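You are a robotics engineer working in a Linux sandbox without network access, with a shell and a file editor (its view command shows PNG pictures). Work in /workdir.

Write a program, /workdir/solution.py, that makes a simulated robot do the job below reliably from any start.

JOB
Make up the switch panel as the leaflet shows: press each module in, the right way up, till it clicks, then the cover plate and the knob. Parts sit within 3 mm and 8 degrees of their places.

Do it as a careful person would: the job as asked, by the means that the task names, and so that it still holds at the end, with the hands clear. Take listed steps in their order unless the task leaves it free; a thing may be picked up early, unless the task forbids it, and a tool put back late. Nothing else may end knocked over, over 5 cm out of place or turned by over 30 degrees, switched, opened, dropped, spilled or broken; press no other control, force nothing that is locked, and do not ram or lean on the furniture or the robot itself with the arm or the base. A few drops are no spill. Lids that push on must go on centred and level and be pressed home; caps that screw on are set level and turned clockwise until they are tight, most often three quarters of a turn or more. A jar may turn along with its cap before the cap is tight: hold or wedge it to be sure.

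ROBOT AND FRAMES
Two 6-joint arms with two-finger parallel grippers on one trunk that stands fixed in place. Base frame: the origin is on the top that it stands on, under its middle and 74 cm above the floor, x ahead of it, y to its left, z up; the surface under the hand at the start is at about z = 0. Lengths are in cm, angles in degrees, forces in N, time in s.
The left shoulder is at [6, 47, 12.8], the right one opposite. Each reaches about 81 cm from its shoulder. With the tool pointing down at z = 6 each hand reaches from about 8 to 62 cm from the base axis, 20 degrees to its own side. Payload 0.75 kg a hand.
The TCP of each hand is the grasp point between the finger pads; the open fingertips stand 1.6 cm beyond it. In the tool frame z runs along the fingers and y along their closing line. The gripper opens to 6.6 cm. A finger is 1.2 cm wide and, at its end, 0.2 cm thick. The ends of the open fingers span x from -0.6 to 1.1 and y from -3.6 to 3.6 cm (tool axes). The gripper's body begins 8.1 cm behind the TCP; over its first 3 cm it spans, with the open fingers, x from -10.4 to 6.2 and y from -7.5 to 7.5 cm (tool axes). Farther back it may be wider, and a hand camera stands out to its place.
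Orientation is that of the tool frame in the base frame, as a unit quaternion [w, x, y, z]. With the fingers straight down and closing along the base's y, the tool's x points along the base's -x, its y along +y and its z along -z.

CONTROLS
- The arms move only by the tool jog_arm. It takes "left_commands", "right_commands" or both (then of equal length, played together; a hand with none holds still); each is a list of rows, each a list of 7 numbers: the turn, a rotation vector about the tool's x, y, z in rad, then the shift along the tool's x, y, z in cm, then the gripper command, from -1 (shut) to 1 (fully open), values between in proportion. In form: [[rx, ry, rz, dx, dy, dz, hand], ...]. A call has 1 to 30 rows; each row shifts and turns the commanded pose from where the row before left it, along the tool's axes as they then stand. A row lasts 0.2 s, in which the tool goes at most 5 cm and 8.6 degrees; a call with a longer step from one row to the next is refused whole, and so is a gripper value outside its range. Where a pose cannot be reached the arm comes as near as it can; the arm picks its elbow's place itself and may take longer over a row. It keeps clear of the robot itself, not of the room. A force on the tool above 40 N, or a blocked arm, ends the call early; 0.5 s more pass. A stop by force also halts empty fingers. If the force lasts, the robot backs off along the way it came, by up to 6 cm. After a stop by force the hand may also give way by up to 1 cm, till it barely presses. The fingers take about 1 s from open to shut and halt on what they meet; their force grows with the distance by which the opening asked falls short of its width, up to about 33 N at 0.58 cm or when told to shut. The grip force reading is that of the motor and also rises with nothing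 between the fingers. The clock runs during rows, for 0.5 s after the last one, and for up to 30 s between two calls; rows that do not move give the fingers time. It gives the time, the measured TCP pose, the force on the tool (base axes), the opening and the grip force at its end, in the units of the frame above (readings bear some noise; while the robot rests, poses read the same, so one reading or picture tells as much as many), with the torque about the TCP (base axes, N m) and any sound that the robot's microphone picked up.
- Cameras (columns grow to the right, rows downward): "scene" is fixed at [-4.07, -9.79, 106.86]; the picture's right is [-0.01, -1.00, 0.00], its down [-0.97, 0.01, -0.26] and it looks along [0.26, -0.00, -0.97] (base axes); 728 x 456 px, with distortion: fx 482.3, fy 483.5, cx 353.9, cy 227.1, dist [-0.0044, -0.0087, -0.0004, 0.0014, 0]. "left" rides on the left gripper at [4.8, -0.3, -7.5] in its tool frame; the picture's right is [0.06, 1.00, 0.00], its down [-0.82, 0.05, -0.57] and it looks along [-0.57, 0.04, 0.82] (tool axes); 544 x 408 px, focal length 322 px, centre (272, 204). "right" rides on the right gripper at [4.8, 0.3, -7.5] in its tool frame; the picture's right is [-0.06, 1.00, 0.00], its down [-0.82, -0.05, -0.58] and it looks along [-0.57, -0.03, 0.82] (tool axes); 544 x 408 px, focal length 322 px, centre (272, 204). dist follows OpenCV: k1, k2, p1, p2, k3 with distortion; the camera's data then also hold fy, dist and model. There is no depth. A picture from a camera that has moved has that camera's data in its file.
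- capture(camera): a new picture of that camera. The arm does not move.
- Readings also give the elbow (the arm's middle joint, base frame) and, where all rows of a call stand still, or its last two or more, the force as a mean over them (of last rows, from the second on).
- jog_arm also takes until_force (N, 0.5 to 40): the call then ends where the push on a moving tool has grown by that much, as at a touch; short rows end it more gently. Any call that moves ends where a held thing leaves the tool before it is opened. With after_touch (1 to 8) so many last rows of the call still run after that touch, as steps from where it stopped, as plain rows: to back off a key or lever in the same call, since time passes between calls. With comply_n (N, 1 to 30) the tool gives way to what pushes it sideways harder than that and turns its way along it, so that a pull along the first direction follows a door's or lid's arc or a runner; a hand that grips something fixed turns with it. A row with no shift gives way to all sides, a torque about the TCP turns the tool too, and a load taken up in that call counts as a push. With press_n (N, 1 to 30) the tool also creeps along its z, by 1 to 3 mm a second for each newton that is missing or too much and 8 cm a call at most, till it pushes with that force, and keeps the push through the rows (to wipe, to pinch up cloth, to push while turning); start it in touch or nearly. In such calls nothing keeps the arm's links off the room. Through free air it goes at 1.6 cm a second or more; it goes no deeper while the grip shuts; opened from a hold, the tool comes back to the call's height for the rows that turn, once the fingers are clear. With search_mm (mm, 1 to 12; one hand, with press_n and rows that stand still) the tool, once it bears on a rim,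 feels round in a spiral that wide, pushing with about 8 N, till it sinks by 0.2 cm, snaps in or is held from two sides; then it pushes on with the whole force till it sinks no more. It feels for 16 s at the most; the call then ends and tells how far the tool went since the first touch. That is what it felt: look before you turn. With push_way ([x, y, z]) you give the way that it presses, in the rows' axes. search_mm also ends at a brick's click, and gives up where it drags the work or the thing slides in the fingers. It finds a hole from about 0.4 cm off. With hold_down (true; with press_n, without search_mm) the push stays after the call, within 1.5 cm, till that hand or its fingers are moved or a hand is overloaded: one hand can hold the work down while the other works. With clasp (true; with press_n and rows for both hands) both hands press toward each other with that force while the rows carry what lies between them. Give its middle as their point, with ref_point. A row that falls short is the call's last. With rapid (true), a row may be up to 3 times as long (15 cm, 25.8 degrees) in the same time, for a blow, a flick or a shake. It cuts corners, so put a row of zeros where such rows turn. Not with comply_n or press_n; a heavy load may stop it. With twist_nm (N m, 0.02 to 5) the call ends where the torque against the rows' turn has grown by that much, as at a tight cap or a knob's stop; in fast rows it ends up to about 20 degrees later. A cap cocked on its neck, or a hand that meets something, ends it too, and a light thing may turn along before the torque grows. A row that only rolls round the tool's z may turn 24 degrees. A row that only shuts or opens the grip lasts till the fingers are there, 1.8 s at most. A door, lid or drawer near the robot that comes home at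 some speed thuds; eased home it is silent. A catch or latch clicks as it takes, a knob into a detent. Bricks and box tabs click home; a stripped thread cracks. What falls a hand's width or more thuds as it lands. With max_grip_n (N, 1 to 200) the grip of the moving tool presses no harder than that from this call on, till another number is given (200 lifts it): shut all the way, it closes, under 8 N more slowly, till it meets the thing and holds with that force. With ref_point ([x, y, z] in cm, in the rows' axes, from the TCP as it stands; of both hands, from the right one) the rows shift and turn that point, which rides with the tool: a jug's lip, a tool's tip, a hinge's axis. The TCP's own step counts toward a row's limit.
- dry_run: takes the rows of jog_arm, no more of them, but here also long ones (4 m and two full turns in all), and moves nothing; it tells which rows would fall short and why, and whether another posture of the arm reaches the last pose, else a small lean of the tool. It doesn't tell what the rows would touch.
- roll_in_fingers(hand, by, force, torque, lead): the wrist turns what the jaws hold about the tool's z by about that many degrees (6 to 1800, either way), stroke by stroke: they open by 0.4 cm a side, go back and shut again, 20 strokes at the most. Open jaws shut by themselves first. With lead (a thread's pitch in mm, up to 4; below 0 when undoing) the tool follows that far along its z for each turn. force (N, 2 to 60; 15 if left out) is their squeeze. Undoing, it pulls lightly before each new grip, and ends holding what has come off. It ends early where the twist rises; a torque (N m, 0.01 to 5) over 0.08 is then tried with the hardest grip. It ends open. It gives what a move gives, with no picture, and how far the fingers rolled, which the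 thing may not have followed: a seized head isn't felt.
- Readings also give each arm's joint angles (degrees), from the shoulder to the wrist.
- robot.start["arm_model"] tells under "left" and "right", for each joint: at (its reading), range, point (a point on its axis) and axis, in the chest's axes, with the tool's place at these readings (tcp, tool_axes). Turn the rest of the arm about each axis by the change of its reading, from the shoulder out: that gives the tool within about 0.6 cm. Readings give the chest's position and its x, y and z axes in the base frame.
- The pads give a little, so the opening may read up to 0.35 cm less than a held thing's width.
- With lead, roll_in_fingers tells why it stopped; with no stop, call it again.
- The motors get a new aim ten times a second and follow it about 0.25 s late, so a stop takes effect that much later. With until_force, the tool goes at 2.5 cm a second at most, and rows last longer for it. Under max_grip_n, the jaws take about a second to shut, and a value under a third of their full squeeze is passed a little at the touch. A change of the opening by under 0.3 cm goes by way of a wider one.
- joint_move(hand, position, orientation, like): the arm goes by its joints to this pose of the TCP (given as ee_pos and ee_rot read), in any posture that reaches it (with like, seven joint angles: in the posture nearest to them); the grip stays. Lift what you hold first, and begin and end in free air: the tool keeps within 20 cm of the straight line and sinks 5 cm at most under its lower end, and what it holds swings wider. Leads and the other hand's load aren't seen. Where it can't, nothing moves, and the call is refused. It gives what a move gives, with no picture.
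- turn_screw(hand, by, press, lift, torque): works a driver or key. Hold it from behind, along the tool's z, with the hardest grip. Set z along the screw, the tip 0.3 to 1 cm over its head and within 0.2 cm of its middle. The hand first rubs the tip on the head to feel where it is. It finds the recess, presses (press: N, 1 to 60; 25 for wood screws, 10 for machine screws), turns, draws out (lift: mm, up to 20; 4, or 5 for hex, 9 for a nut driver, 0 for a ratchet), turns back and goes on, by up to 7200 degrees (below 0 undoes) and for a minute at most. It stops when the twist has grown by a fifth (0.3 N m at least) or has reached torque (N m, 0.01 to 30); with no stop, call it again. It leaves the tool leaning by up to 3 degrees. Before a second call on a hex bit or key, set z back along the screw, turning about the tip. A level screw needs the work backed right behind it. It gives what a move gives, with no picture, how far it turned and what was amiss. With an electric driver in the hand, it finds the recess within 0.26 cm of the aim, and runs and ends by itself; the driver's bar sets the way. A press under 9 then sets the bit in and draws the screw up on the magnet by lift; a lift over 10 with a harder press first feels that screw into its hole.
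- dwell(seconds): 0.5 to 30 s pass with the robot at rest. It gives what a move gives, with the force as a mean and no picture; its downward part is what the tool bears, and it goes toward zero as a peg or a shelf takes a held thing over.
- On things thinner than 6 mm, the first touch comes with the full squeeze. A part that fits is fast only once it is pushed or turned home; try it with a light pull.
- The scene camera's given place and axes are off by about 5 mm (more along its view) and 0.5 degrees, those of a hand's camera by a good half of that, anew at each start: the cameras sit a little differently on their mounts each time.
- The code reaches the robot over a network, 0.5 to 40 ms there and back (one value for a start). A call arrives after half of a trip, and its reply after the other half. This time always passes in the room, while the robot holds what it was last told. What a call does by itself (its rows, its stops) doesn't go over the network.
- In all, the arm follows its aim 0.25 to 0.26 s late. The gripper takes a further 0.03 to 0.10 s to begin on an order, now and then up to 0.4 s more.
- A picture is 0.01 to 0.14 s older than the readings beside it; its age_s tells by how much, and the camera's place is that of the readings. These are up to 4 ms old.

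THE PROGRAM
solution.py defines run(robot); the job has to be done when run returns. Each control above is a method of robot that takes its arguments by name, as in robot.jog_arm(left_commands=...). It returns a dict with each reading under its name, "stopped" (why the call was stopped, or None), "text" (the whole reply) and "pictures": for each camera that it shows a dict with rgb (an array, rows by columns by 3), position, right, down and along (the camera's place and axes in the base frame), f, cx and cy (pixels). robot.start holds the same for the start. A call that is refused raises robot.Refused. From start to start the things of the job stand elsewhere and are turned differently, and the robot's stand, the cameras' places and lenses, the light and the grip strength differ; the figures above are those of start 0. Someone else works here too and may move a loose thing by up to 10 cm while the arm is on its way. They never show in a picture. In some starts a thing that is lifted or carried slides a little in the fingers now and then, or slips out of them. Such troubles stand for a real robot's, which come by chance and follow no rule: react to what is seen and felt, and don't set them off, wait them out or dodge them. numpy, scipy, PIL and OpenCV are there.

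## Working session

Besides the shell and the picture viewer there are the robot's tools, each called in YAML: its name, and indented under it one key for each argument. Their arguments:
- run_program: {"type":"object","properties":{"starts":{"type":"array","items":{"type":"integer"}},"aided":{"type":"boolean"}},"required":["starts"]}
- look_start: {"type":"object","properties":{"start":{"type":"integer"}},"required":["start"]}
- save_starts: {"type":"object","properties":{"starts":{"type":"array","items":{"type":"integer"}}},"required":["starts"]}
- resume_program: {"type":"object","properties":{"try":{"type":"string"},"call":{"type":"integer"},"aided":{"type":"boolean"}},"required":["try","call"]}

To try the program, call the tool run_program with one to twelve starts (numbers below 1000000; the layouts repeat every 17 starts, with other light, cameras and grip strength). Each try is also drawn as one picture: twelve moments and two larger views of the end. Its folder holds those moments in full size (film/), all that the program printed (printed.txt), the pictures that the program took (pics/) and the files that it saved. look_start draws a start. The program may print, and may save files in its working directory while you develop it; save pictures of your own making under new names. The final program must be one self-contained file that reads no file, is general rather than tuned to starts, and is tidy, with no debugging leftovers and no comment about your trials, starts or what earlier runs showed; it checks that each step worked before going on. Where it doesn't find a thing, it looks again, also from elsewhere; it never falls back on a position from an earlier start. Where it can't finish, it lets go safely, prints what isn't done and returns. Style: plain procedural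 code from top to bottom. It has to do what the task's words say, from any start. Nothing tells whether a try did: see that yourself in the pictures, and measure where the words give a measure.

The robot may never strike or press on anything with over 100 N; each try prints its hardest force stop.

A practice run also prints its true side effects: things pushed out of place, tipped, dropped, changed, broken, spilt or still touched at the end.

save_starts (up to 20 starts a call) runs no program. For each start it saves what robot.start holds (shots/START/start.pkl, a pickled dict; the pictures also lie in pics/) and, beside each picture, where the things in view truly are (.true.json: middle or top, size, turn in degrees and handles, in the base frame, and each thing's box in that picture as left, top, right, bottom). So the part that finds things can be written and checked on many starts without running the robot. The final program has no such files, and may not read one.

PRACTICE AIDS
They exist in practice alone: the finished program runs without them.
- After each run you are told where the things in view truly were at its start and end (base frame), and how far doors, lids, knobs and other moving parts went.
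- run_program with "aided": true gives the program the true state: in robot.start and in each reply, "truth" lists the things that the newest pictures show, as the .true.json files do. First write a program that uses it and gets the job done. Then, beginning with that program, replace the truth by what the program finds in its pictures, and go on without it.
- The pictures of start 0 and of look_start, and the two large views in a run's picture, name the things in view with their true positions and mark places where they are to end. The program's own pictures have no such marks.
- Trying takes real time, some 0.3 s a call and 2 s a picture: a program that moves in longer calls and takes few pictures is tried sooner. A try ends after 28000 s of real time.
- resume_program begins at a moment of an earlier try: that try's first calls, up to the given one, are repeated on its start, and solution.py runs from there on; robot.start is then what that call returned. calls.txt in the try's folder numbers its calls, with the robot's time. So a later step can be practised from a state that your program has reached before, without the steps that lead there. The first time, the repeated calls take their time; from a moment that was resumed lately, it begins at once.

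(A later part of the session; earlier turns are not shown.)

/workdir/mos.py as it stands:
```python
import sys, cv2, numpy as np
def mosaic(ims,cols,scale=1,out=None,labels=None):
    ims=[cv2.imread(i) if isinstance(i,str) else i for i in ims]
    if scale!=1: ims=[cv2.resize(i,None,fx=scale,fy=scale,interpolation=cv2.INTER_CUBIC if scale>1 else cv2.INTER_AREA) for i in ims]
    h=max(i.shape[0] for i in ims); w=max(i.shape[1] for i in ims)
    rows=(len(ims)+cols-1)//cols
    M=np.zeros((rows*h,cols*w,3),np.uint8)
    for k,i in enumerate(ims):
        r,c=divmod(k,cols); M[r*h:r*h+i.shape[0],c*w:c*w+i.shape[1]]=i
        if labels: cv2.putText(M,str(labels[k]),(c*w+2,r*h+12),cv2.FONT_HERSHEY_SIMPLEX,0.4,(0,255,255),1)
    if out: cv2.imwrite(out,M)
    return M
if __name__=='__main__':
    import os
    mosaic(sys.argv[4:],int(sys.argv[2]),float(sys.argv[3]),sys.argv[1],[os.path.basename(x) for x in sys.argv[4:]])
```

```bash
cd /workdir && cat src/d_arm.py src/e_room.py
```

```text
# ---------------------------------------------------------------- the arms

JOINT_LOW = np.array([-100, -95, 30, -110, 12, -163])
JOINT_HIGH = np.array([150, 66, 166, 110, 120, 163])
FRICTION = np.array([0.33, 0.7, 0.5, 0.2, 0.22, 0.45])
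FULL_OPENING = 6.6
TIP = np.array([0.28, 0, 1.6])


def shoulder(arm):
    return np.array([6, -47 * arm["side"], 12.8])


def links(arm, q):
    """Poses of the upper arm, the forearm and the tool at these joint angles."""
    side = arm["side"]
    upper = pose((0, 0, side * q[0]), shoulder(arm)) @ turned(y=q[1])
    fore = upper @ pose((0, q[2], 0), (6, 0, 30))
    wrist = fore @ pose((0, 0, side * q[3]), (0, 0, 30)) @ turned(y=q[4])
    return upper, fore, wrist @ pose((0, 0, side * q[5]), (0, 0, 20))


def angles(arm, tool):
    """Joint angles, elbow up, that bring the tool to a pose, or as near to it as the arm is long."""
    side, upper, offset = arm["side"], np.hypot(6, 30), np.arctan2(6, 30)
    x, y, z = carry(tool, (0, 0, -20)) - shoulder(arm)
    bend = np.arccos(np.clip((x * x + y * y + z * z - upper ** 2 - 30 ** 2) / (60 * upper), -1, 1))
    lift = np.arctan2(np.hypot(x, y), z) - np.arctan2(30 * np.sin(bend), upper + 30 * np.cos(bend))
    swing = np.arctan2(y, x)
    wrist = (turned(z=np.degrees(swing)) @ turned(y=np.degrees(lift + bend))).T[:3, :3] @ tool[:3, :3]
    return np.degrees([side * swing, lift - offset, bend + offset, side * np.arctan2(wrist[1, 2], wrist[0, 2]),
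                       np.arccos(np.clip(wrist[2, 2], -1, 1)), side * np.arctan2(wrist[2, 1], -wrist[2, 0])])


def in_range(q, margin=0.0):
    return bool(np.all((q >= JOINT_LOW + margin) & (q <= JOINT_HIGH - margin)))


def make_arm(robot, hand):
    """q holds the joint readings, aim their commands, errors the offsets of the joints and of the camera."""
    arm = {"robot": robot, "hand": hand, "side": 1 if hand == "right" else -1, "errors": np.zeros(12), "sightings": [],
           "q": np.array(robot.start["arm_model"][hand]["at"])[[0, 1, 3, 4, 5, 6]], "learned": np.zeros((2, 6)),
           "opening": FULL_OPENING, "width": robot.start[hand + "_width"], "held": None, "aim_known": False}
    arm["aim"] = arm["q"].copy()
    arm["mount"] = inverse(links(arm, arm["q"])[2]) @ given_place(robot.start["pictures"][hand])
    return arm


def true_tool(arm):
    return links(arm, arm["q"] + arm["errors"][:6])[2]


def true_camera(arm, q, errors):
    return links(arm, q + errors[:6])[2] @ arm["mount"] @ pose(errors[6:9], errors[9:])


def take_reading(arm, reply):
    w, x, y, z = reply[arm["hand"] + "_ee_rot"]
    tool = pose(Rotation.from_quat([x, y, z, w]).as_rotvec(degrees=True), reply[arm["hand"] + "_ee_pos"])
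    arm.update(q=angles(arm, tool), width=reply[arm["hand"] + "_width"], reply=reply)


def send(arm, aims, **options):
    """Command these joint angles one after the other. False if the robot stopped on the way."""
    rows, last = [], links(arm, arm["aim"])[2]
    for aim in aims:
        whole = six(inverse(last) @ links(arm, aim)[2])
        count = int(max(norm(whole[:3]) / 8.4, norm(whole[3:]) / 4.9)) + 1
        origin = last
        for share in np.arange(1, count + 1) / count:
            reached = origin @ pose(whole[:3] * share, whole[3:] * share)
            step, last = six(inverse(last) @ reached), reached
            rows.append([*np.radians(step[:3]).tolist(), *step[3:].tolist(), 2 * arm["opening"] / FULL_OPENING - 1])
    for first in range(0, len(rows), 30):
        take_reading(arm, arm["robot"].jog_arm(**{arm["hand"] + "_commands": rows[first:first + 30]}, **options))
        if arm["reply"]["stopped"]:
            arm.update(aim=arm["q"].copy(), aim_known=False)
            return False
    arm["aim"] = np.array(aims[-1])
    return True


def lead(arm, q, way):
    """How far a command has to lie beyond the angles q, against weight and friction, for joints that move this way."""
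    upper, fore, tool = links(arm, q)
    centre = carry(tool, (0, 0, -15))
    levers = [np.cross(link[:3, 1], centre - link[:3, 3])[2] for link in (upper, fore)]
    sag = np.array([0, levers[0] / 41, levers[1] / 60, 0, 0, 0])
    return sag + way * FRICTION + np.where(way > 0, arm["learned"][1], arm["learned"][0])


def reset_aim(arm):
    """Tell the robot outright where to hold the hand, so that its command is known again."""
    aim = arm["q"] + lead(arm, arm["q"], np.zeros(6))
    tool = links(arm, aim)[2]
    x, y, z, w = Rotation.from_matrix(tool[:3, :3]).as_quat().tolist()
    take_reading(arm, arm["robot"].joint_move(hand=arm["hand"], position=tool[:3, 3].tolist(), orientation=[w, x, y, z],
                                              like=np.insert(aim, 2, 0).tolist()))
    arm.update(aim=aim, aim_known=True)


def follow(arm, path, learn=0.0, **options):
    """Lead the tool through these true poses, a row for each. False if the robot stopped on the way."""
    goal, way, aims = arm["q"], np.zeros(6), []
    for tool in path:
        step = angles(arm, tool) - arm["errors"][:6] - goal
        going = abs(step) > 0.05
        way, goal = np.where(going, np.sign(step), way), goal + step * going
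        aims.append(np.where(way == 0, arm["aim"], goal + lead(arm, goal, way)))
    if not send(arm, aims + aims[-1:], **options):
        return False
    arm["learned"] += learn * np.clip(goal - arm["q"], -0.5, 0.5) * np.stack([way < 0, way > 0])
    return True


def eased(count):
    """Shares of a way for so many rows, slow at the start and slower at the end."""
    time = np.arange(1, count + 1) / count
    speed = np.minimum(np.minimum(time / 0.2, (1.05 - time) / 0.4), 1)
    return np.cumsum(speed) / speed.sum()


def glide(arm, goal, speed=1.5, learn=0.6, **options):
    """Move the tool straight to a pose, by about speed cm a row."""
    start = true_tool(arm)
    whole = six(inverse(start) @ goal)
    count = int(1.4 * max(norm(whole[3:]) / speed, norm(whole[:3]) / 5)) + 2
    return follow(arm, [start @ pose(whole[:3] * s, whole[3:] * s) for s in eased(count)], learn, **options)


def settle(arm, goal, point=TIP, tolerance=0.06):
    """Nudge the joints till a point of the tool is where the goal pose puts it. Gives the distance left."""
    for attempt in range(6):
        tool = true_tool(arm)
        miss = norm((carry(goal, point) - carry(tool, point)) * (1, 1, 0.6))
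        if attempt == 5 or miss < tolerance and norm(gap(goal, tool)[:3]) < 0.5 or not follow(arm, [goal], 0.8):
            return miss


def set_opening(arm, opening):
    arm["opening"] = float(np.clip(opening, 0, FULL_OPENING))
    send(arm, [arm["aim"]])

# ---------------------------------------------------------------- keeping clear of things

CARRY_HEIGHT = 13.5


def block(x, y, z):
    return np.array(list(itertools.product(x, y, z)), float)


def column(radius, low, high, x=0.0, y=0.0):
    return np.vstack([disc(radius, low, x, y, 12), disc(radius, high, x, y, 12)])


def fingers(width):
    """Both fingers as convex bodies in the tool's frame, as far back as the hand's camera sees them."""
    one = np.vstack([block((-0.2, 0.75), (0, 0.2), (1.6,)), block((-2.15, 2.7), (0.25, 2), (-5,)),
                     block((-2.15, 2.7), (0.25, 8), (-5.5,))]) + (0, width / 2, 0)
    return [one, one * (1, -1, 1)]


GRIPPER = [block((-4, 4), (-7.5, 7.5), (-14, -8.1)), block((-10.4, -4), (-4, 4), (-14, -8.1)),
           block((4, 6.8), (-2.6, 2.6), (-12, -6.6)), column(4.5, -24, -14)]
GRIPPER_SKIN = np.vstack([block(np.linspace(low[0], high[0], 4), np.linspace(low[1], high[1], 5), (low[2], high[2]))
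                          for low, high in ((body.min(0), body.max(0)) for body in GRIPPER[:3])] + GRIPPER[3:])


def part_hull(kind, place):
    return carry(place, np.vstack([points for points, _ in SOLIDS[kind]]))


def arm_hulls(arm):
    upper, fore, tool = links(arm, arm["q"] + arm["errors"][:6])
    hulls = [carry(upper, np.vstack([column(5, -5, 5), column(5, 25, 35, x=6)])), carry(fore, column(4.5, -4, 34))]
    return hulls + [carry(tool, body) for body in GRIPPER + fingers(arm["width"])]


def fixture_hulls(job):
    """The camera mast, the feet of the arms, the leaflet, and the frame on its board."""
    hulls = [np.vstack([disc(2.5, 7), disc(2.5, 58, -17)]), column(5.2, 0, 5), column(3.4, 0, 11)]
    for y in (-47, 47):
        hulls += [column(10.2, 0, 1.8, 6, y), column(6.5, 0, 9, 6, y), column(4.5, 0, 17, 6, y),
                  block((-14.5, 6), (y - 5.5, y + 5.5), (0, 7))]
    hulls.append(carry(job["leaflet"], np.vstack([block((-21.5, 21.5), (-0.5, 19.8), (0,)),
                                                  block((-21.5, 21.5), (9, 10.3), (27,))])))
    hulls.append(carry(job["frame"], block((-12.5, 12.5), (-9.9, 9.9), (-FRAME_TOP, 1.5 - FRAME_TOP))))
    return hulls + [carry(job["frame"], block((-10.4, 10.4), (-7.8, 7.8), (-FRAME_TOP, 1.3)))]


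def obstacles(job, arm, but=None):
    """Faces of all convex bodies that this arm must not touch, and where each body's faces begin."""
    hulls = fixture_hulls(job) + [part_hull(part["kind"], part["place"]) for part in job["parts"] if part is not but]
    hulls += [hull for other in job["arms"] if other is not arm for hull in arm_hulls(other)]
    hulls.append(block((-99, 99), (-99, 99), (-9, 0)))
    faces = [np.unique(ConvexHull(hull).equations.round(4), axis=0) for hull in hulls]
    return np.vstack(faces), np.cumsum([0] + [len(f) for f in faces[:-1]])


def distances(bodies, points, count=None):
    faces, firsts = bodies
    return np.maximum.reduceat(points @ faces[:, :3].T + faces[:, 3], firsts, axis=1)[:, :count].min(1)


def finger_skin(width):
    back = np.array([0, 0.8, 1.6, 2.6, 4, 6, 8])
    return np.array([(TIP[0] + x * (0.5 + 0.29 * b), side * (width / 2 + y * (0.2 + 0.27 * b)), TIP[2] - b)
                     for b in back for x in (-1, 1) for y in (0, 1) for side in (-1, 1)])


def room_for(arm, bodies, tool, extra):
    """Least distance from any obstacle of the gripper, the forearm and some more points of the tool's frame."""
    fore = links(arm, angles(arm, tool))[1]
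    return min(distances(bodies, carry(tool, GRIPPER_SKIN)).min() - 0.7, distances(bodies, carry(tool, extra)).min(),
               distances(bodies, carry(fore, block((0,), (0,), range(0, 31, 5)))).min() - 5)


def raised(tool, height):
    return moved(z=max(0.0, height - tool[2, 3])) @ tool


def sweep(arm, start, goal):
    """Poses along a move of the joints in step, kept from sinking on the way."""
    q0, q1 = angles(arm, start), angles(arm, goal)
    probes = [links(arm, q)[2] for q in np.linspace(q0, q1, 7)]
    steps = np.array([gap(b, a) for a, b in zip(probes, probes[1:])])
    rows = 6 * max(np.linalg.norm(steps[:, 3:], axis=1).max() / 4.3, np.linalg.norm(steps[:, :3], axis=1).max() / 7.8)
    return [raised(links(arm, q0 + s * (q1 - q0))[2], start[2, 3] + s * (goal[2, 3] - start[2, 3]))
            for s in eased(int(1.36 * rows) + 2)]


def drawn_in(arm, tool, radius, height):
    """The tool at the same swing and roll of the arm, but upright and at another distance and height."""
    q = angles(arm, tool)
    swing = pose((0, 0, arm["side"] * q[0]), shoulder(arm) * (1, 1, 0))
    return swing @ pose((0, 180, 0), (radius, 0, height)) @ turned(z=arm["side"] * q[5])


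def travel(job, arm, goal):
    """Bring the tool to a pose at carrying height or above, round whatever is in the way."""
    if true_tool(arm)[2, 3] < CARRY_HEIGHT - 1.5:
        glide(arm, raised(true_tool(arm), CARRY_HEIGHT), 2.5, 0.0)
    if not arm["aim_known"]:
        reset_aim(arm)
    start, bodies = true_tool(arm), obstacles(job, arm)
    extra = finger_skin(arm["width"])
    if arm["held"]:
        extra = np.vstack([extra, part_hull(arm["held"]["kind"], arm["held"]["in_hand"])])
    wanted = min(2.5, room_for(arm, bodies, start, extra), room_for(arm, bodies, goal, extra)) - 0.5
    best = (-np.inf, None)
    detours = [[drawn_in(arm, end, radius, height) for end in (start, goal)]
               for radius, height in ((36, 17), (30, 20), (24, 26))]
    for stops in [[]] + [detour[k] for detour in detours for k in (np.s_[:1], np.s_[1:], np.s_[:])]:
        legs = [sweep(arm, a, b) for a, b in zip([start] + stops, stops + [goal])]
        room = min(room_for(arm, bodies, tool, extra) for leg in legs for tool in leg)
        best = max(best, (room, legs), key=lambda option: option[0])
        if room > wanted:
            break
    return best[0] > min(wanted, 0.5) and all(follow(arm, leg) for leg in best[1])


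def park(job, arm, swing=0):
    """Draw the hand back to its own side."""
    goal = pose((0, 0, arm["side"] * swing), shoulder(arm) * (1, 1, 0)) @ pose((0, 180, 0), (25, 0, 27))
    goal = goal @ turned(z=arm["side"] * np.clip(arm["q"][5], -60, 60))
    if norm((goal - true_tool(arm))[:3, 3]) > 4:
        travel(job, arm, goal)
```

```bash
cd /workdir && cat src/f_look.py src/g_job.py
```

```text
# ---------------------------------------------------------------- looking


def look(arm):
    """A new picture from the hand's camera, with the fingers blanked out."""
    picture = arm["robot"].capture(camera=arm["hand"])["pictures"][arm["hand"]]
    arm["q"] = angles(arm, given_place(picture) @ inverse(arm["mount"]))
    view = make_view(picture, true_camera(arm, arm["q"], arm["errors"]))
    margin = 4 if len(arm["sightings"]) > 3 else 14
    view["free"] = blocked(view, [carry(true_tool(arm), finger) for finger in fingers(arm["width"])], margin)
    return view


def seat(slot):
    """Pose on the frame of a module that is home in its slot."""
    return moved(slot["x"], slot["y"], -BODY_HEIGHT)


def panel_solids(job):
    """The frame with what is in it so far."""
    solids = SOLIDS["frame"][:1] + [hole for hole, slot in zip(SOLIDS["frame"][1:], job["slots"]) if not slot["home"]]
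    if job["cover_home"]:
        solids = list(SOLIDS["cover"])
    return solids + [(carry(seat(slot), points), paint) for slot in job["slots"] if slot["home"]
                     for points, paint in SOLIDS[slot["kind"]][1:]]


def viewpoints(job, arm, count):
    """Tool poses that look at the frame and together tell most about the errors of the arm."""
    bodies, centre, options = obstacles(job, arm), job["frame"][:3, 3], []
    x, y, _ = centre - shoulder(arm)
    for distance, roll, (tilt, bearing) in itertools.product(
            (19, 27), range(-150, 151, 50), [(0, 0), (20, 0), (35, 0), (45, 0), (22, 90), (22, -90), (15, 180), (35, 45), (35, -45)]):
        tool = turned(z=np.degrees(np.arctan2(y, x)) + bearing) @ turned(y=180 - tilt) @ turned(z=bearing + roll)
        ray = carry(tool, (-0.42, 0, 0.91))
        tool[:3, 3] = centre - distance * ray - carry(tool, arm["mount"][:3, 3])
        q = angles(arm, tool)
        if ray[2] < -0.55 and tool[2, 3] > CARRY_HEIGHT and in_range(q, 5) and room_for(arm, bodies, tool, finger_skin(6.6)) > 4:
            seen = inverse(true_camera(arm, q, np.zeros(12))) @ job["frame"]
            slopes = [gap(true_camera(arm, q, step) @ seen, job["frame"]) * 100 for step in np.eye(12) * 0.01]
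            slopes = np.vstack([slopes, np.eye(6)[2:]]).T / SIGHTING_NOISE[:, None]
            options.append((tool, slopes.T @ slopes, q[5]))
    known, chosen = np.diag(np.r_[ERROR_SIZES, FRAME_DOUBT] ** -2.0), []
    while options and len(chosen) < count:
        chosen.append(options.pop(int(np.argmax([np.linalg.slogdet(known + told)[1] for _, told, _ in options]))))
        known = known + chosen[-1][1]
    return [tool for tool, _, _ in sorted(chosen, key=lambda option: option[2])]


ERROR_SIZES = np.array([0.7, 0.7, 0.7, 2, 2, 2, 0.3, 0.3, 0.3, 0.3, 0.3, 0.3])
FRAME_DOUBT = np.array([1.5, 1.5, 1.5, 0.05])
SIGHTING_NOISE = np.array([0.12, 0.12, 0.1, 0.04, 0.04, 0.04])


def solve_errors(job):
    """Errors of both arms, and the frame's pose, that agree best with all sightings of the frame."""
    def frame(values):
        return moved(*values[25:]) @ job["frame_in_scene"] @ turned(z=values[24])

    def misses(values):
        result = [values / np.r_[ERROR_SIZES, ERROR_SIZES, FRAME_DOUBT]]
        for arm, errors in zip(job["arms"], (values[:12], values[12:24])):
            result += [gap(true_camera(arm, q, errors) @ seen, frame(values)) / SIGHTING_NOISE for q, seen in arm["sightings"]]
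        return np.concatenate(result)

    found = least_squares(misses, np.r_[job["arms"][0]["errors"], job["arms"][1]["errors"], six(
        inverse(job["frame_in_scene"]) @ job["frame"])[2], gap(job["frame"], job["frame_in_scene"])[3:]],
        loss="soft_l1", f_scale=2, max_nfev=12).x
    job["arms"][0]["errors"], job["arms"][1]["errors"], job["frame"] = found[:12], found[12:24], frame(found)


def calibrate(job, arm):
    """Learn how far the joint readings and the camera's mount are off, by looking at the frame from several sides."""
    for tool in viewpoints(job, arm, 7):
        if not travel(job, arm, tool):
            continue
        view, frame, solids = look(arm), job["frame"], panel_solids(job)
        starts = [frame @ pose((0, 0, yaw), (0, 0, z)) for yaw in (-6, -3, 0, 3, 6) for z in (-1.5, 0, 1.5)]
        start = best_shift(view, solids, starts, view["free"], 64 if len(arm["sightings"]) < 3 else 20)
        seen, share = fit_edges(view, solids, frame, frame, (9, 9, 9, 5, 5, 5), view["free"], start, (10, 8, 6, 4, 3, 2, 2))
        trace("sighting", arm["hand"], share, gap(seen, frame))
        if share > 0.6:
            arm["sightings"].append((arm["q"], inverse(view["place"]) @ seen))
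            solve_errors(job)
    return len(arm["sightings"]) > 3


def place_of(part):
    return carry(part["place"], middle(part["kind"]))


def notice_parts(job, view, arm=None):
    """Bring the list of loose parts up to date with a picture."""
    hulls = fixture_hulls(job) + [hull for other in job["arms"] if other is not arm for hull in arm_hulls(other)]
    covers = [part for part in job["parts"] if part["kind"] == "cover"]
    free = blocked(view, hulls + [part_hull("cover", part["place"]) for part in covers], 2)
    found, kept = find_parts(view, free), covers
    for old in job["parts"]:
        if old["kind"] == "cover":
            continue
        same = [new for new in found if norm(place_of(new) - place_of(old)) < 2.5]
        if same and old["range"] < 0.7 * same[0]["range"] and norm(place_of(same[0]) - place_of(old)) < 1.2:
            found = [new for new in found if new is not same[0]]
            kept.append(old)
        elif not same:
            around = carry(inverse(view["place"]), place_of(old) + disc(2.5, 0))
            plain_to_see = around[:, 2].min() > 3 and sample(free, pixels(view, around)[None]).min() > 0.99
            if not plain_to_see or norm(around.mean(0)) / view["f"] > 1.2 * max(old["range"], 0.08):
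                kept.append(old)
    job["parts"] = kept + found


def look_from_above(job):
    """A new picture from the scene camera, with both arms drawn back."""
    picture = job["robot"].capture(camera="scene")["pictures"]["scene"]
    view = make_view(picture, moved(*gap(job["frame"], job["frame_in_scene"])[3:]) @ given_place(picture))
    view["free"] = blocked(view, [hull for arm in job["arms"] for hull in arm_hulls(arm)], 1)
    return view


def find_cover(job, view):
    score, place = match_plate(view, blocked(view, fixture_hulls(job)[-1:], 1), 2.4, cover_weights)
    place = place @ moved(z=-0.8)
    place, share = fit_edges(view, SOLIDS["cover"], place, place, (0.1, 0.1, 3, 1, 1, 0.05), view["free"], reaches=(4, 3, 2))
    trace("cover", score, share, six(place))
    if score > 0.3 and share > 0.5:
        job["parts"] = [part for part in job["parts"] if part["kind"] != "cover"]
        job["parts"].append({"kind": "cover", "place": place, "range": 0.25, "clear": 1.0})


def see_panel(job, arm, view, near):
    """Where the panel shows in a picture, most exactly about the pose near; None if it doesn't."""
    held = [part_hull(arm["held"]["kind"], true_tool(arm) @ arm["held"]["in_hand"])] if arm["held"] else []
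    if arm["held"] and arm["held"]["kind"] == "cover":
        held = [carry(true_tool(arm) @ arm["held"]["in_hand"], points) for points, _ in SOLIDS["cover"]]
    free, solids = blocked(view, held, 4), panel_solids(job)
    start = best_shift(view, solids, [job["frame"]], free, 12)
    frame, share = fit_edges(view, solids, job["frame"], near, (0.3, 0.3, 0.5, 0.3, 0.3, 0.2), free, start, (6, 4, 3, 2, 2))
    trace("panel", share, gap(frame @ inverse(job["frame"]) @ near, near))
    return frame if share > 0.4 else None


def see_held(arm, view):
    """Bring the pose of the held part in the fingers up to date. False if it doesn't show there."""
    held, tool = arm["held"], true_tool(arm)
    solids, expected, pivot = SOLIDS[held["kind"]], tool @ held["in_hand"], tool @ moved(TIP[0], 0, 0.5)
    slack = (1.0, 6, 1.0, 0.4, 0.15, 0.4)
    place, share = fit_edges(view, solids, expected, pivot, slack, view["free"], reaches=(8, 6, 4, 3, 2, 2))
    if share < 0.6:
        starts = [pivot @ pose((0, pitch, 0), (0, 0, z)) @ inverse(pivot) @ expected
                  for pitch in range(-30, 31, 10) for z in (-0.3, 0.3, 0.9)]
        start = best_shift(view, solids, starts, view["free"], 30)
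        other = fit_edges(view, solids, start, pivot, slack, view["free"], reaches=(8, 6, 4, 3, 2, 2))
        place, share = other if other[1] > share + 0.05 else (place, share)
    trace("held", share, six(inverse(pivot) @ place @ inverse(expected) @ pivot))
    held["in_hand"] = inverse(tool) @ place
    return share > 0.35

# ---------------------------------------------------------------- choosing a hand and a grip

GRIP_LEVEL = {"knob": 1.0, "cover": 0.62}
GRIP_DEPTH = {"knob": 0.7, "cover": 0.32}
GRIP_WIDTH = {"knob": 2.36, "cover": 2.7}


def grasp(kind, yaw, lean):
    """Pose of the tool in a part's frame. The fingers close along the part's y, turned by yaw."""
    return (moved(z=GRIP_LEVEL.get(kind, 2.62)) @ turned(z=yaw) @ turned(y=180 + lean)
            @ moved(*-TIP + (0, 0, GRIP_DEPTH.get(kind, 1.4))))


def strain(arm, tool):
    """How awkward a pose is for the arm, with the way down to it; infinite if it can't be reached."""
    low, high = angles(arm, tool), angles(arm, raised(tool, CARRY_HEIGHT))
    if not (in_range(low, 3) and in_range(high, 3)):
        return np.inf
    return max(0, 55 - high[2]) / 10 + max(0, abs(low[5]) - 120) / 40 + max(0, 35 - low[4]) / 10


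def crowding(arm, bodies, kind, tool, opening):
    """How near to other things the hand comes there and on the way down; infinite if it touches."""
    tips = finger_skin(GRIP_WIDTH.get(kind, 4.5) + opening)
    room = min(room_for(arm, bodies, at, tips[tips[:, 2] < 1]) for at in (tool, raised(tool, CARRY_HEIGHT)))
    return np.inf if room < 0.05 else max(0, 1 - room) * 3


def cheapest(options, dearer):
    """The option, a tuple that starts with its cost, that is cheapest once dearer(option) is added."""
    best = (np.inf,)
    for option in sorted(options, key=lambda option: option[0]):
        if option[0] >= best[0]:
            break
        best = min(best, (option[0] + dearer(option), *option[1:]), key=lambda option: option[0])
    return best


def ways_to_move(job, kind, place, goals):
    """Cost, arm, grip and goal of each way to take a part from its place to one of the goals in one go."""
    yaws = range(0, 360, 30) if kind == "knob" else (0, 180)
    for arm, yaw, lean in itertools.product(job["arms"], yaws, (0, -8, 8, -16, 16, -24, 24)):
        grip = grasp(kind, yaw, lean)
        cost = strain(arm, place @ grip) + (lean / 12) ** 2
        for goal in goals if cost < np.inf else []:
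            yield cost + strain(arm, goal @ grip), arm, grip, goal


def plan_move(job, part, place, goals):
    bodies = {arm["hand"]: obstacles(dict(job, arms=[]), arm, part) for arm in job["arms"]}

    def dearer(option):
        _, arm, grip, goal = option
        return (crowding(arm, bodies[arm["hand"]], part["kind"], place @ grip, 1.4)
                + crowding(arm, bodies[arm["hand"]], part["kind"], raised(goal @ grip, goal[2, 3] + 5.5), 0.8))

    return cheapest(ways_to_move(job, part["kind"], place, goals), dearer)


def free_spots(job, part):
    """Clear places on the table that are nearest to both arms."""
    bodies = obstacles(dict(job, arms=[]), None, part)
    spots = block(np.arange(4, 48, 2), np.arange(-30, 31, 2), (0,))
    spots = spots[distances(bodies, spots + (0, 0, 1.2), -1) > 4.6]
    spots = sorted(spots, key=lambda spot: max(norm((spot - shoulder(arm))[:2]) for arm in job["arms"]))
    chosen = []
    for spot in spots:
        if len(chosen) < 8 and all(norm(spot - other) > 4 for other in chosen):
            chosen.append(spot)
    return chosen


def plan_fetch(job, part, goals):
    """Cost, arm, grip and goal of the next move for a part: to one of the goals, or first to a handier place."""
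    direct = plan_move(job, part, part["place"], goals)
    if direct[0] < 5 or part["kind"] == "cover":
        return direct
    onward = []
    for spot, yaw in itertools.product(free_spots(job, part), range(0, 360, 45)):
        place = pose((0, 0, yaw), spot)
        cost = sum(min([way[0] for way in ways_to_move(job, part["kind"], a, b)] + [np.inf])
                   for a, b in ((part["place"], [place]), (place, goals)))
        onward.append((cost, place))
    cost, *rest = cheapest(onward, lambda option: plan_move(job, part, part["place"], [option[1]])[0]
                           + plan_move(job, part, option[1], goals)[0] - option[0])
    if cost + 4 < direct[0]:
        return (cost + 4, *plan_move(job, part, part["place"], rest)[1:])
    return direct


# ---------------------------------------------------------------- handling


def take_turn(job, arm):
    for other in job["arms"]:
        if other is not arm:
            park(job, other)


def pick(job, arm, part, grip):
    """Take hold of a part. False if it isn't there as planned."""
    kind, width = part["kind"], GRIP_WIDTH.get(part["kind"], 4.5)
    take_turn(job, arm)
    arm["opening"] = width + 1.6
    if not travel(job, arm, raised(part["place"] @ grip, CARRY_HEIGHT)):
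        return False
    view = look(arm)
    if kind != "cover":
        planned = part
        notice_parts(job, view, arm)
        part = min(job["parts"], key=lambda other: norm(place_of(other) - place_of(planned)))
        if part["kind"] != kind or norm(place_of(part) - place_of(planned)) > 2.5:
            return False
        if kind == "knob":
            part["place"][:3, :3] = planned["place"][:3, :3]
        if kind in ("blank", "amber") and part["place"][:3, 0] @ planned["place"][:3, 0] < 0:
            part["place"] = part["place"] @ turned(z=180)
        if norm(gap(part["place"], planned["place"])[:3]) > 15:
            return False
    else:
        start = best_shift(view, SOLIDS[kind], [part["place"] @ turned(z=z) for z in (-2, 0, 2)], view["free"], 30)
        part["place"], share = fit_edges(view, SOLIDS[kind], part["place"], part["place"], (0.3, 0.3, 3, 1, 1, 0.2), view["free"], start)
        trace("cover seen", share)
    above = moved(z=3.4)
    glide(arm, above @ part["place"] @ grip, 2.0)
    view = look(arm)
    centre = moved(*place_of(part))
    place, share = fit_edges(view, SOLIDS[kind], part["place"], centre, (0.3, 0.3, 0.01 if kind == "knob" else 3, 0.3, 0.3, 0.2), view["free"],
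                             reaches=(10, 6, 4, 3, 2))
    trace("near", share, gap(place, part["place"]), six(place))
    if share < 0.4:
        return False
    part["place"] = place
    settle(arm, above @ place @ grip, tolerance=0.2)
    glide(arm, place @ grip, 1.0)
    trace("at grip", settle(arm, place @ grip, tolerance=0.1))
    set_opening(arm, 0)
    trace("width", arm["width"])
    if abs(arm["width"] - width + 0.1) > 0.3:
        set_opening(arm, width + 1.6)
        return False
    in_hand = inverse(true_tool(arm)) @ place
    in_hand[:3, :3], in_hand[1, 3] = inverse(grip)[:3, :3], 0
    arm["held"] = {"kind": kind, "in_hand": in_hand}
    job["parts"] = [other for other in job["parts"] if other is not part]
    return True


def let_go(arm, clearance=0.8):
    set_opening(arm, GRIP_WIDTH.get(arm["held"]["kind"], 4.5) + clearance)
    arm["held"] = None


def put_down(job, arm, place):
    held = arm["held"]
    if not travel(job, arm, raised(place @ inverse(held["in_hand"]), CARRY_HEIGHT)) or not see_held(arm, look(arm)):
        return False
    goal = place @ inverse(held["in_hand"])
    glide(arm, moved(z=1) @ goal, 2.0)
    glide(arm, moved(z=-0.15) @ goal, 0.5, 0.0)
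    let_go(arm, 1.4)
    job["parts"].append({"kind": held["kind"], "place": place, "range": 0.1, "clear": 1.0})
    return True


def line_up(job, arm, target, height):
    """Hold the part this high over its target, a pose on the frame. Gives the target as last seen, or None."""
    held, goal = arm["held"], job["frame"] @ target
    if not travel(job, arm, raised(goal @ inverse(held["in_hand"]), CARRY_HEIGHT)):
        return None
    for attempt in range(4):
        view = look(arm)
        frame = see_panel(job, arm, view, job["frame"] @ moved(*target[:2, 3])) if see_held(arm, view) else None
        if frame is None:
            return None
        goal = frame @ target
        over = goal @ moved(z=height) @ inverse(held["in_hand"])
        miss = gap(goal @ moved(z=height), true_tool(arm) @ held["in_hand"])
        trace("miss", miss)
        if attempt and norm(miss[3:5]) < 0.08 and norm(miss[:3]) < 0.8:
            break
        if not attempt:
            glide(arm, over, 1.2)
        trace("settled", settle(arm, over, held["in_hand"][:3, 3]))
    return goal


def press(arm, spot, force):
    """Press straight down on a spot with the fingertips, keeping the tool's lean."""
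    tool = true_tool(arm)
    tool[:3, 3] += spot - carry(tool, TIP)
    glide(arm, moved(z=0.5) @ tool, 1.0)
    settle(arm, moved(z=0.5) @ tool, tolerance=0.15)
    for f in force:
        send(arm, [arm["aim"]] * 6, press_n=f, push_way=(-tool[2, :3]).tolist())
        trace("press", f, carry(true_tool(arm), TIP) - spot, arm["reply"][arm["hand"] + "_force"], extras(arm["reply"]))
    arm.update(aim=arm["q"].copy(), aim_known=False)


def insert_module(job, arm, slot, target):
    held = arm["held"]
    goal = line_up(job, arm, target, BODY_HEIGHT + 1.7)
    if goal is None:
        return False
    inside_slot = goal @ moved(z=BODY_HEIGHT - 0.8)
    glide(arm, inside_slot @ inverse(held["in_hand"]), 0.5, 0.0)
    trace("inserted", gap(true_tool(arm) @ held["in_hand"], inside_slot), arm["reply"][arm["hand"] + "_force"], extras(arm["reply"]))
    let_go(arm)
    trace("released", extras(arm["reply"]))
    glide(arm, moved(z=4) @ true_tool(arm), 1.5)
    view = look(arm)
    place, share = fit_edges(view, SOLIDS[slot["kind"]][1:], goal, goal, (1, 1, 1, 0.1, 0.1, 1), view["free"], reaches=(14, 10, 6, 4, 3, 2))
    trace("lies", share, gap(place, goal))
    set_opening(arm, 1.6 if slot["kind"] == "regulator" else 0)
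    press(arm, carry(goal, (0, 0, FACE_HEIGHT + 0.8)), (4, 8, 12, 18, 25))
    glide(arm, moved(z=6) @ true_tool(arm), 1.5, 0.0)
    slot["home"] = True
    return True


def fetch(job, kind, goals):
    """Get a part of this kind into a hand that can take it to one of the goals. Gives that arm and goal, or None."""
    for _ in range(8):
        options = [(0.0, part) for part in job["parts"] if part["kind"] == kind]
        plans = [(plan_fetch(job, part, goals), part) for _, part in options]
        plans = [(plan, part) for plan, part in plans if plan[0] < np.inf]
        if not plans:
            return None
        (cost, arm, grip, goal), part = min(plans, key=lambda plan: plan[0][0])
        trace("plan", kind, cost, arm["hand"], part["place"][:2, 3], six(grip @ turned(y=180))[:3], goal[:3, 3])
        if not pick(job, arm, part, grip):
            continue
        if any(goal is other for other in goals):
            return arm, goal
        put_down(job, arm, goal)
    return None


def begin(robot):
    job = {"robot": robot, "arms": [make_arm(robot, hand) for hand in ("left", "right")], "parts": [],
           "slots": [dict(slot, home=False) for slot in leaflet_slots()], "cover_home": False,
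           "frame": np.eye(4), "frame_in_scene": np.eye(4)}
    for arm in job["arms"]:
        reset_aim(arm)
        start = true_tool(arm)
        near = drawn_in(arm, start, 25, 27)
        follow(arm, sweep(arm, start, near))
        follow(arm, sweep(arm, near, pose((0, 180, 0), shoulder(arm) * (1, 1, 0) + (25, 0, 27))))
    view = look_from_above(job)
    score, frame = match_plate(view, view["free"], FRAME_TOP, frame_weights)
    frame, share = fit_edges(view, SOLIDS["frame"][:1], frame, frame, (0.01, 0.01, 3, 1, 1, 0.01), view["free"], reaches=(4, 3, 2))
    job["frame"] = job["frame_in_scene"] = frame
    job["leaflet"] = find_leaflet(view, view["free"], frame)[1]
    trace("frame", score, share, six(frame))
    for arm in job["arms"]:
        calibrate(job, arm)
        park(job, arm)
        trace("errors", arm["errors"], six(job["frame"]))
    job["leaflet"] = moved(*gap(job["frame"], frame)[3:]) @ job["leaflet"]
    view = look_from_above(job)
    find_cover(job, view)
    notice_parts(job, view)
    trace("parts", [(part["kind"], *part["place"][:2, 3].round().tolist()) for part in job["parts"]])
    return job


def run(robot):
    job = begin(robot)
    for slot in job["slots"][:3]:
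        targets = [seat(slot) @ turned(z=yaw) for yaw in ((0, 180) if slot["kind"] in ("blank", "amber") else (0,))]
        found = fetch(job, slot["kind"], [job["frame"] @ target for target in targets])
        if not found or not insert_module(job, found[0], slot, inverse(job["frame"]) @ found[1]):
            break
```

```bash
cd /workdir && cat harness.py dev.py build.sh t18.py t17.py
```

```text
# ---- practice harness
import pickle as _pickle, time as _time, traceback as _tb
np.set_printoptions(precision=2, suppress=True, linewidth=220)
_LOG, _STATE = [], {"t": 0.0, "n": 0}
_KNOWN = ("stopped", "text", "time_s", "pictures", "truth", "chest", "left_", "right_", "left j", "right j")
def extras(reply):
    return {k: v for k, v in reply.items() if not k.startswith(_KNOWN) or k == "stopped" and v}
def trace(*a):
    line = f"{_STATE['n']:4d} {_STATE['t']:6.1f} " + " ".join(f"{x:.2f}" if isinstance(x, float) else str(x) for x in a)
    open("trace.txt", "a").write(line + "\n")
class _Robot:
    def __init__(self, robot): self._r = robot; self.start = robot.start; self.Refused = robot.Refused
    def __getattr__(self, name):
        def call(**k):
            r = getattr(self._r, name)(**k); _STATE["n"] += 1; _STATE["t"] = r.get("time_s", _STATE["t"]); _STATE["last"] = r
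            if r.get("stopped"): trace("STOPPED", name, r["stopped"])
            elif name != "capture" and extras(r): trace("extra", extras(r))
            return r
        return call
_look, _follow, _run, _begin, _above = look, follow, run, begin, look_from_above
def _keep(view, **k):
    job = _STATE.get("job")
    _LOG.append(dict(k, tag="view", n=_STATE["n"], truth=_STATE["last"].get("truth"), rgb=cv2.imencode(".png", view["rgb"].astype(np.uint8))[1], free=cv2.imencode(".png", (view["free"] * 255).astype(np.uint8))[1],
        cam={key: view[key] for key in ("f", "fy", "cx", "cy", "dist", "place") if key in view},
        job=job and _pickle.dumps({key: v for key, v in job.items() if key not in ("robot", "arms")}), arms=job and _pickle.dumps([{key: v for key, v in a.items() if key not in ("robot", "reply")} for a in job["arms"]])))
    return view
def look(arm): return _keep(_look(arm), hand=arm["hand"])
def look_from_above(job, *a, **k): _STATE["job"] = job; return _keep(_above(job, *a, **k), hand=None)
def follow(arm, path, learn=0.0, **k):
    q0, learned, known = arm["q"].copy(), arm["learned"].copy(), arm["aim_known"]; ok = _follow(arm, path, learn, **k); h = arm["hand"]
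    _LOG.append(dict(tag="move", n=_STATE["n"], hand=h, q0=q0, q=arm["q"].copy(), aim=arm["aim"].copy(), path=[angles(arm, t) - arm["errors"][:6] for t in path], learn=learn, learned=learned, ok=ok, known=known, k=k, held=bool(arm["held"]), force=arm["reply"][h + "_force"], moment=arm["reply"][h + "_moment"]))
    return ok
def run(robot):
    t = _time.time(); c = _time.process_time()
    try: _run(_Robot(robot))
    except Exception: print(_tb.format_exc()); trace(_tb.format_exc())
    finally:
        _pickle.dump(_LOG, open("log.pkl", "wb")); print(f"wall {_time.time() - t:.0f} cpu {_time.process_time() - c:.0f} sim {_STATE['t']:.0f} calls {_STATE['n']}")
import pickle, json, time, sys, glob
for f in sorted(glob.glob('/workdir/src/[a-y]_*.py')): exec(compile(open(f).read(),f,'exec'))
from mos import mosaic
np.set_printoptions(precision=2,suppress=True,linewidth=200)
def show(view,items,sc=2,free=None,im=None):
    if im is None: im=cv2.resize(view['rgb'].astype(np.uint8)[...,::-1],None,fx=sc,fy=sc,interpolation=cv2.INTER_CUBIC)
    for solids,place in items:
        pts,n,_=outline(view,solids,inverse(view['place'])@place,view['free'] if free is None else free)
        for q in (world_pixels(view,carry(place,pts))+0.5)*sc-0.5: cv2.circle(im,tuple(np.round(q*8).astype(int)),8,(0,255,255),-1,cv2.LINE_AA,3)
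    return im
def trace(*a): print(*[f'{x:.2f}' if isinstance(x,float) else x for x in a])
def load(run):
    return pickle.load(open(glob.glob(f'/workdir/runs/{run:03d}_*')[0]+'/log.pkl','rb')) if isinstance(run,int) else pickle.load(open(f'/workdir/runs/{run}/log.pkl','rb'))
def views(L): return {e['n']:e for e in L if e['tag']=='view'}
def restore(e):
    v=make_view(dict(e['cam'],rgb=cv2.imdecode(e['rgb'],1)),e['cam']['place']); v['free']=cv2.imdecode(e['free'],0).astype(np.float32)/255
    job=pickle.loads(e['job']); job['arms']=pickle.loads(e['arms']); arm=[a for a in job['arms'] if a['hand']==e['hand']]
    return v,job,(arm[0] if arm else None)
def sheet(L,ns,cols=4,sc=0.9,out='v/a.png'):
    V=views(L); ims=[]
    for n in ns:
        im=cv2.imdecode(V[n]['rgb'],1)[...,::-1]; im=np.ascontiguousarray(cv2.resize(im,(544,408)) if im.shape[1]!=544 else im); cv2.putText(im,str(n),(5,18),0,0.6,(0,0,255),2); ims.append(im)
    mosaic(ims,cols,sc,out)
cd /workdir; cat src/[a-y]_*.py harness.py > solution.py; python3 -m py_compile solution.py; wc -l solution.py
exec(open('dev.py').read())
L=load(8); print(list(views(L))); sheet(L,[44,47,55,62,70,79,91,93],4,0.8)
for e in L:
    if e['tag']=='move' and 44<e['n']<83: print(e['n'],len(e['path']),e['learn'],'step',e['path'][-1]-e['q0'],'err',e['q']-e['path'][-1],'off',e['aim']-e['q'])
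exec(open('dev.py').read())
PAN=pickle.load(open('pan.pkl','rb'))
class R: pass
NAME={'plain':'plain','red-l':'red','blank':'blank','fan r':'regulator','black':'charger','amber':'amber','socke':'socket','grey ':'knob','white':'cover'}
def mkjob(i):
    r=R(); r.start=pickle.load(open(f'shots/{i}/start.pkl','rb')); F,C,Lf,th=PAN[i]
    job=dict(arms=[make_arm(r,h) for h in ('left','right')],frame=F,leaflet=Lf,slots=[dict(s,home=False) for s in leaflet_slots()],cover_home=False)
    job['parts']=[dict(kind=NAME[x['name'][:5]],place=pose((0,0,x['yaw']),(*x['centre'][:2],x['foot_top_z'][0]))) for x in th if x['name'][:5] in NAME]
    for a in job['arms']: a['q']=angles(a,pose((0,180,0),shoulder(a)*(1,1,0)+(25,0,27)))
    return job
if __name__=='__main__':
  for i in map(int,sys.argv[1:]):
    job=mkjob(i); t=time.time(); out=[len(viewpoints(job,a,7)) for a in job['arms']]; t1=time.time()-t
    T=[(s['kind'],[seat(s)@turned(z=y) for y in ((0,180) if s['kind'] in('blank','amber') else (0,))]) for s in job['slots']]+[('cover',[np.eye(4),turned(z=180)]),('knob',[moved(6.75,3.65,1.1)@turned(z=y) for y in range(0,360,30)])]
    for kind,ts in T:
        goals=[job['frame']@x for x in ts]; P=[(plan_fetch(job,p,goals),p) for p in job['parts'] if p['kind']==kind]
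        if not P: continue
        pl,p=min(P,key=lambda x:x[0][0]); job['parts']=[q for q in job['parts'] if q is not p]
        out.append(f"{kind[:3]}:NONE{p['place'][:2,3]}" if pl[0]==np.inf else f"{pl[1]['hand'][0]}{pl[0]:.0f}/{np.degrees(np.arcsin(pl[2][2,0])):.0f}"+('' if any(pl[3] is g for g in goals) else f'R{pl[3][0,3]:.0f},{pl[3][1,3]:.0f}'))
    print(i,f'{t1:.1f}s {time.time()-t:.0f}s',*out,flush=True)
```

```bash
cd /workdir && sed -i 's/\[44,47/[45,47/' t18.py && python3 t18.py && cat runs/008*/trace.txt | cut -c1-220 | sed -n 18,80p
```

```text
[7, 10, 12, 15, 17, 19, 22, 24, 28, 30, 32, 34, 36, 38, 40, 42, 45, 47, 55, 62, 65, 70, 79, 91, 93, 96, 98, 101, 103, 106, 108, 111, 113, 116, 118, 121, 123, 126, 128]
46 7 0.6 step [ -0.14   6.95   8.48   0.33 -15.43   0.93] err [-0.34  0.21  0.26  0.25 -0.14 -0.54] off [ 0.03 -0.19 -0.16 -0.09 -0.08  0.97]
48 1 0.8 step [ 0.17 -0.6   0.03  0.03  0.4   0.24] err [-0.1  -0.5   0.56  0.29 -0.16  0.16] off [ 0.43 -0.88 -0.46 -0.13  0.38  0.59]
49 1 0.8 step [ 0.1   0.5  -0.56 -0.29  0.16 -0.16] err [-0.02  0.03  0.3  -0.05 -0.04 -0.61] off [ 0.43 -0.14 -1.21 -0.15  0.39  0.16]
50 1 0.8 step [ 0.02 -0.03 -0.3   0.05  0.04  0.61] err [ 0.07  0.1   0.05 -0.18 -0.09 -0.1 ] off [ 0.34 -0.21 -1.2  -0.02  0.44  0.73]
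51 6 0.6 step [-0.07  4.5   2.77  0.18 -7.33  0.1 ] err [-0.11 -0.06 -0.07  0.15  0.16  0.2 ] off [ 0.01 -0.07  0.05 -0.15 -0.3   0.48]
53 8 0.0 step [  0.   -11.67 -11.56  -0.03  23.23   0.06] err [ 0.01  0.06 -0.08 -0.16  0.08  0.28] off [ 0.25 -1.04 -1.17  0.05  0.3   0.28]
54 15 0.0 step [ 11.7   44.77 -61.58   0.04  16.69  86.95] err [ 0.14  0.3  -0.81 -0.09  0.47  0.1 ] off [ 0.29 -0.96 -0.46  0.09 -0.09  0.47]
56 6 0.6 step [ -0.31  -0.91   9.37   0.51 -10.01  -0.07] err [ 0.1   0.45 -0.16 -0.05  0.19 -0.13] off [-0.1  -1.95  0.05 -0.04 -0.42  0.1 ]
57 1 0.8 step [-0.1  -0.45  0.16  0.05 -0.19  0.13] err [ 0.1   0.2   0.29 -0.22 -0.2   0.05] off [-0.17 -1.99 -0.29  0.16 -0.14  0.52]
58 1 0.8 step [-0.1  -0.2  -0.29  0.22  0.2  -0.05] err [ 0.04 -0.29  0.14  0.01 -0.08 -0.03] off [-0.2  -1.66 -1.41  0.1   0.46  0.07]
59 1 0.8 step [-0.04  0.29 -0.14 -0.01  0.08  0.03] err [ 0.06 -0.38  0.04  0.12  0.08 -0.03] off [-0.21 -0.27 -1.42 -0.01  0.36  0.07]
60 1 0.8 step [-0.06  0.38 -0.04 -0.12 -0.08  0.03] err [ 0.09  0.3  -0.44 -0.19  0.07  0.05] off [-0.28 -0.64 -0.94  0.03 -0.25 -0.01]
61 1 0.8 step [-0.09 -0.3   0.44  0.19 -0.07 -0.05] err [-0.    0.28  0.16 -0.16 -0.4   0.1 ] off [-0.26 -1.99 -0.39  0.26  0.16 -0.04]
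63 1 0.8 step [ 0.52  0.34 -1.32 -0.83  2.22  0.87] err [ 0.15 -0.23  0.01 -0.2   0.11  0.15] off [ 0.28 -0.36 -1.41  0.19  0.27  0.38]
64 1 0.8 step [-0.15  0.23 -0.01  0.2  -0.11 -0.15] err [ 0.04  0.11 -0.24 -0.03  0.2   0.02] off [-0.3  -0.52 -1.17  0.26 -0.12 -0.04]
66 1 0.8 step [ 0.14 -0.54  0.94 -0.09 -0.63  0.18] err [ 0.06 -0.31  0.57  0.04 -0.38  0.15] off [ 0.25 -1.64 -0.93  0.11  0.29  0.26]
67 1 0.8 step [-0.06  0.31 -0.57 -0.04  0.38 -0.15] err [ 0.04 -0.12  0.03  0.07  0.08  0.12] off [-0.33 -0.38 -1.45  0.08  0.21 -0.16]
68 1 0.8 step [-0.04  0.12 -0.03 -0.07 -0.08 -0.12] err [-0.05  0.   -0.08 -0.04  0.1   0.05] off [-0.24 -0.4  -1.34  0.16  0.12 -0.19]
69 1 0.8 step [ 0.05 -0.    0.08  0.04 -0.1  -0.05] err [-0.08  0.04 -0.11  0.07  0.07  0.01] off [ 0.34 -0.44 -0.65  0.05  0.07 -0.18]
71 1 0.8 step [ 0.17 -0.48  0.79 -0.05 -0.4   0.23] err [-0.    0.06 -0.02  0.23  0.1  -0.12] off [ 0.33 -1.76 -0.65  0.02 -0.02  0.4 ]
72 1 0.8 step [ 0.   -0.06  0.02 -0.23 -0.1   0.12] err [ 0.06  0.11 -0.12  0.01  0.21 -0.02] off [ 0.27 -1.86 -0.55  0.14 -0.2   0.4 ]
73 1 0.8 step [-0.06 -0.11  0.12 -0.01 -0.21  0.02] err [-0.07 -0.12  0.05  0.06 -0.46  0.  ] off [-0.25 -1.72 -0.7   0.09  0.29  0.38]
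74 1 0.8 step [ 0.07  0.12 -0.05 -0.06  0.46 -0.  ] err [-0.06 -0.07 -0.02  0.2   0.12 -0.  ] off [ 0.39 -0.33 -0.63 -0.05  0.1   0.39]
75 1 0.8 step [ 0.06  0.07  0.02 -0.2  -0.12  0.  ] err [-0.04  0.    0.16  0.15  0.11  0.18] off [ 0.41 -0.35 -0.82 -0.16  0.09  0.2 ]
76 8 0.0 step [ 0.04  1.12  2.75 -0.16 -4.15 -0.11] err [ 0.15  0.2  -0.49 -0.03  0.74 -0.01] off [ 0.22 -0.57 -0.2  -0.07 -0.62 -0.17]
78 5 0.6 step [ 0.   -1.59 -5.    0.02  6.59 -0.13] err [-0.02  0.2  -0.01 -0.03 -0.19  0.13] off [ 0.23 -1.9  -1.43 -0.    0.31 -0.31]
81 5 0.6 step [ 0.08  0.64  3.47 -0.01 -4.11  0.16] err [ 0.07 -0.08 -0.51 -0.24  0.06  0.18] off [ 0.32 -0.3  -0.18  0.19  0.05  0.22]
82 1 0.8 step [-0.07  0.08  0.51  0.24 -0.06 -0.18] err [ 0.01  0.25 -0.48  0.16  0.32  0.06] off [-0.28 -0.56  0.09  0.1  -0.24 -0.32]
  42   93.8 cover 0.55 0.97 [ -0.     0.   -92.43  37.01 -27.52   1.59]
  42   93.8 parts [('cover', 37.0, -28.0), ('socket', 31.0, 14.0), ('socket', 38.0, 28.0), ('regulator', 42.0, 10.0), ('red', 25.0, -42.0), ('blank', 1.0, 14.0), ('red', 16.0, -28.0), ('plain', 25.0, 26.0), ('red', 22.0,
  42   93.8 plan plain 0.00 left [24.56 26.14] [ 0. -0.  0.] [31.49  2.69  2.93]
  47  109.7 near 0.99 [ 0.   -0.   -0.   -0.02  0.    0.05] [  -0.03    0.02 -166.28   24.66   26.02   -0.21]
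  51  114.4 at grip 0.04
  52  116.0 width 4.16
  55  122.1 held 0.71 [ 0.51  1.43  0.21 -0.03 -0.08 -0.02]
  55  122.1 panel 0.97 [-0.06  0.   -0.05  0.02  0.   -0.04]
  55  122.1 miss [-1.59 -0.33  0.3  -0.03  0.2  -4.06]
  61  128.7 settled 0.21
  62  128.7 held 0.87 [ 0.18 -1.68  0.07 -0.02 -0.    0.04]
  62  128.7 panel 0.90 [-0.02 -0.05 -0.01 -0.01  0.02 -0.04]
  62  128.7 miss [ 1.47 -0.08  0.22 -0.26  0.17  0.38]
  64  130.6 settled 0.04
  65  130.6 held 0.86 [ 0.2   0.03  0.04 -0.   -0.    0.01]
  65  130.6 panel 0.96 [-0.04 -0.06 -0.01 -0.    0.   -0.04]
  65  130.6 miss [-0.15 -0.19  0.02 -0.15  0.08 -0.01]
  69  134.3 settled 0.05
  70  134.3 held 0.86 [ 0.14 -0.02  0.04 -0.   -0.    0.  ]
  70  134.3 panel 0.96 [-0.03 -0.05 -0.04 -0.01 -0.   -0.05]
  70  134.3 miss [-0.06 -0.08  0.05 -0.2   0.08  0.02]
  75  139.0 settled 0.14
  76  141.3 inserted [ 0.41  0.19 -0.15 -0.14  0.    0.07] [-0.6, 2.0, 3.6] {}
  77  142.7 released {}
  79  144.4 lies 0.96 [ 0.05  0.02 -0.34  0.02 -0.02  1.5 ]
  83  150.1 press 4 [ 0.06 -0.11  0.38] [0.4, -2.3, 6.2] {}
  84  151.8 press 8 [ 0.27 -0.12  0.21] [2.2, -2.5, 9.9] {}
  85  153.6 press 12 [ 0.29 -0.14  0.02] [1.5, -2.4, 10.7] {}
  86  155.3 extra {'heard': 'snap'}
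  86  155.3 press 18 [ 0.16 -0.15 -0.4 ] [-0.8, 1.2, 18.6] {'heard': 'snap'}
  87  157.0 press 25 [ 0.16 -0.15 -0.41] [-2.8, 4.3, 27.0] {}
  88  159.1 plan plain 0.44 left [13.14  5.9 ] [ 0. -8.  0.] [31.47  0.44  2.93]
  93  164.7 near 0.00 [ 0. -0.  0. -0. -0. -0.] [ -0.1   -0.03 -96.07  13.23   5.91  -0.19]
  93  164.7 plan plain 0.44 left [13.23  5.91] [ 0. -8.  0.] [31.47  0.44  2.93]
  98  170.3 near 0.00 [-0.  0.  0.  0. -0.  0.] [ -0.1   -0.03 -96.07  13.23   5.91  -0.19]
  98  170.3 plan plain 0.44 left [13.23  5.91] [ 0. -8.  0.] [31.47  0.44  2.93]
 103  179.4 near 0.00 [ 0. -0. -0. -0. -0. -0.] [ -0.1   -0.03 -96.07  13.23   5.91  -0.19]
 103  179.4 plan plain 0.44 left [13.23  5.91] [ 0. -8.  0.] [31.47  0.44  2.93]
 108  188.5 near 0.08 [ 0.    0.01  1.9  -0.01 -0.24  0.07] [ -0.11  -0.02 -94.17  13.22   5.67  -0.12]
 108  188.5 plan plain 0.44 left [13.23  5.91] [ 0. -8.  0.] [31.47  0.44  2.93]
 113  197.6 near 0.00 [ 0.  0.  0.  0. -0. -0.] [ -0.1   -0.03 -96.07  13.23   5.91  -0.19]
 113  197.6 plan plain 0.44 left [13.23  5.91] [ 0. -8.  0.] [31.47  0.44  2.93]
 118  207.3 near 0.00 [-0.  0.  0.  0. -0. -0.] [ -0.1   -0.03 -96.07  13.23   5.91  -0.19]
 118  207.3 plan plain 0.44 left [13.23  5.91] [ 0. -8.  0.] [31.47  0.44  2.93]
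 123  217.1 near 0.00 [ 0.  0.  0.  0. -0. -0.] [ -0.1   -0.03 -96.07  13.23   5.91  -0.19]
 123  217.1 plan plain 0.44 left [13.23  5.91] [ 0. -8.  0.] [31.47  0.44  2.93]
 128  227.0 near 0.02 [ 0.    0.    0.33 -0.02 -0.24  0.07] [ -0.1   -0.02 -95.74  13.21   5.66  -0.12]
```

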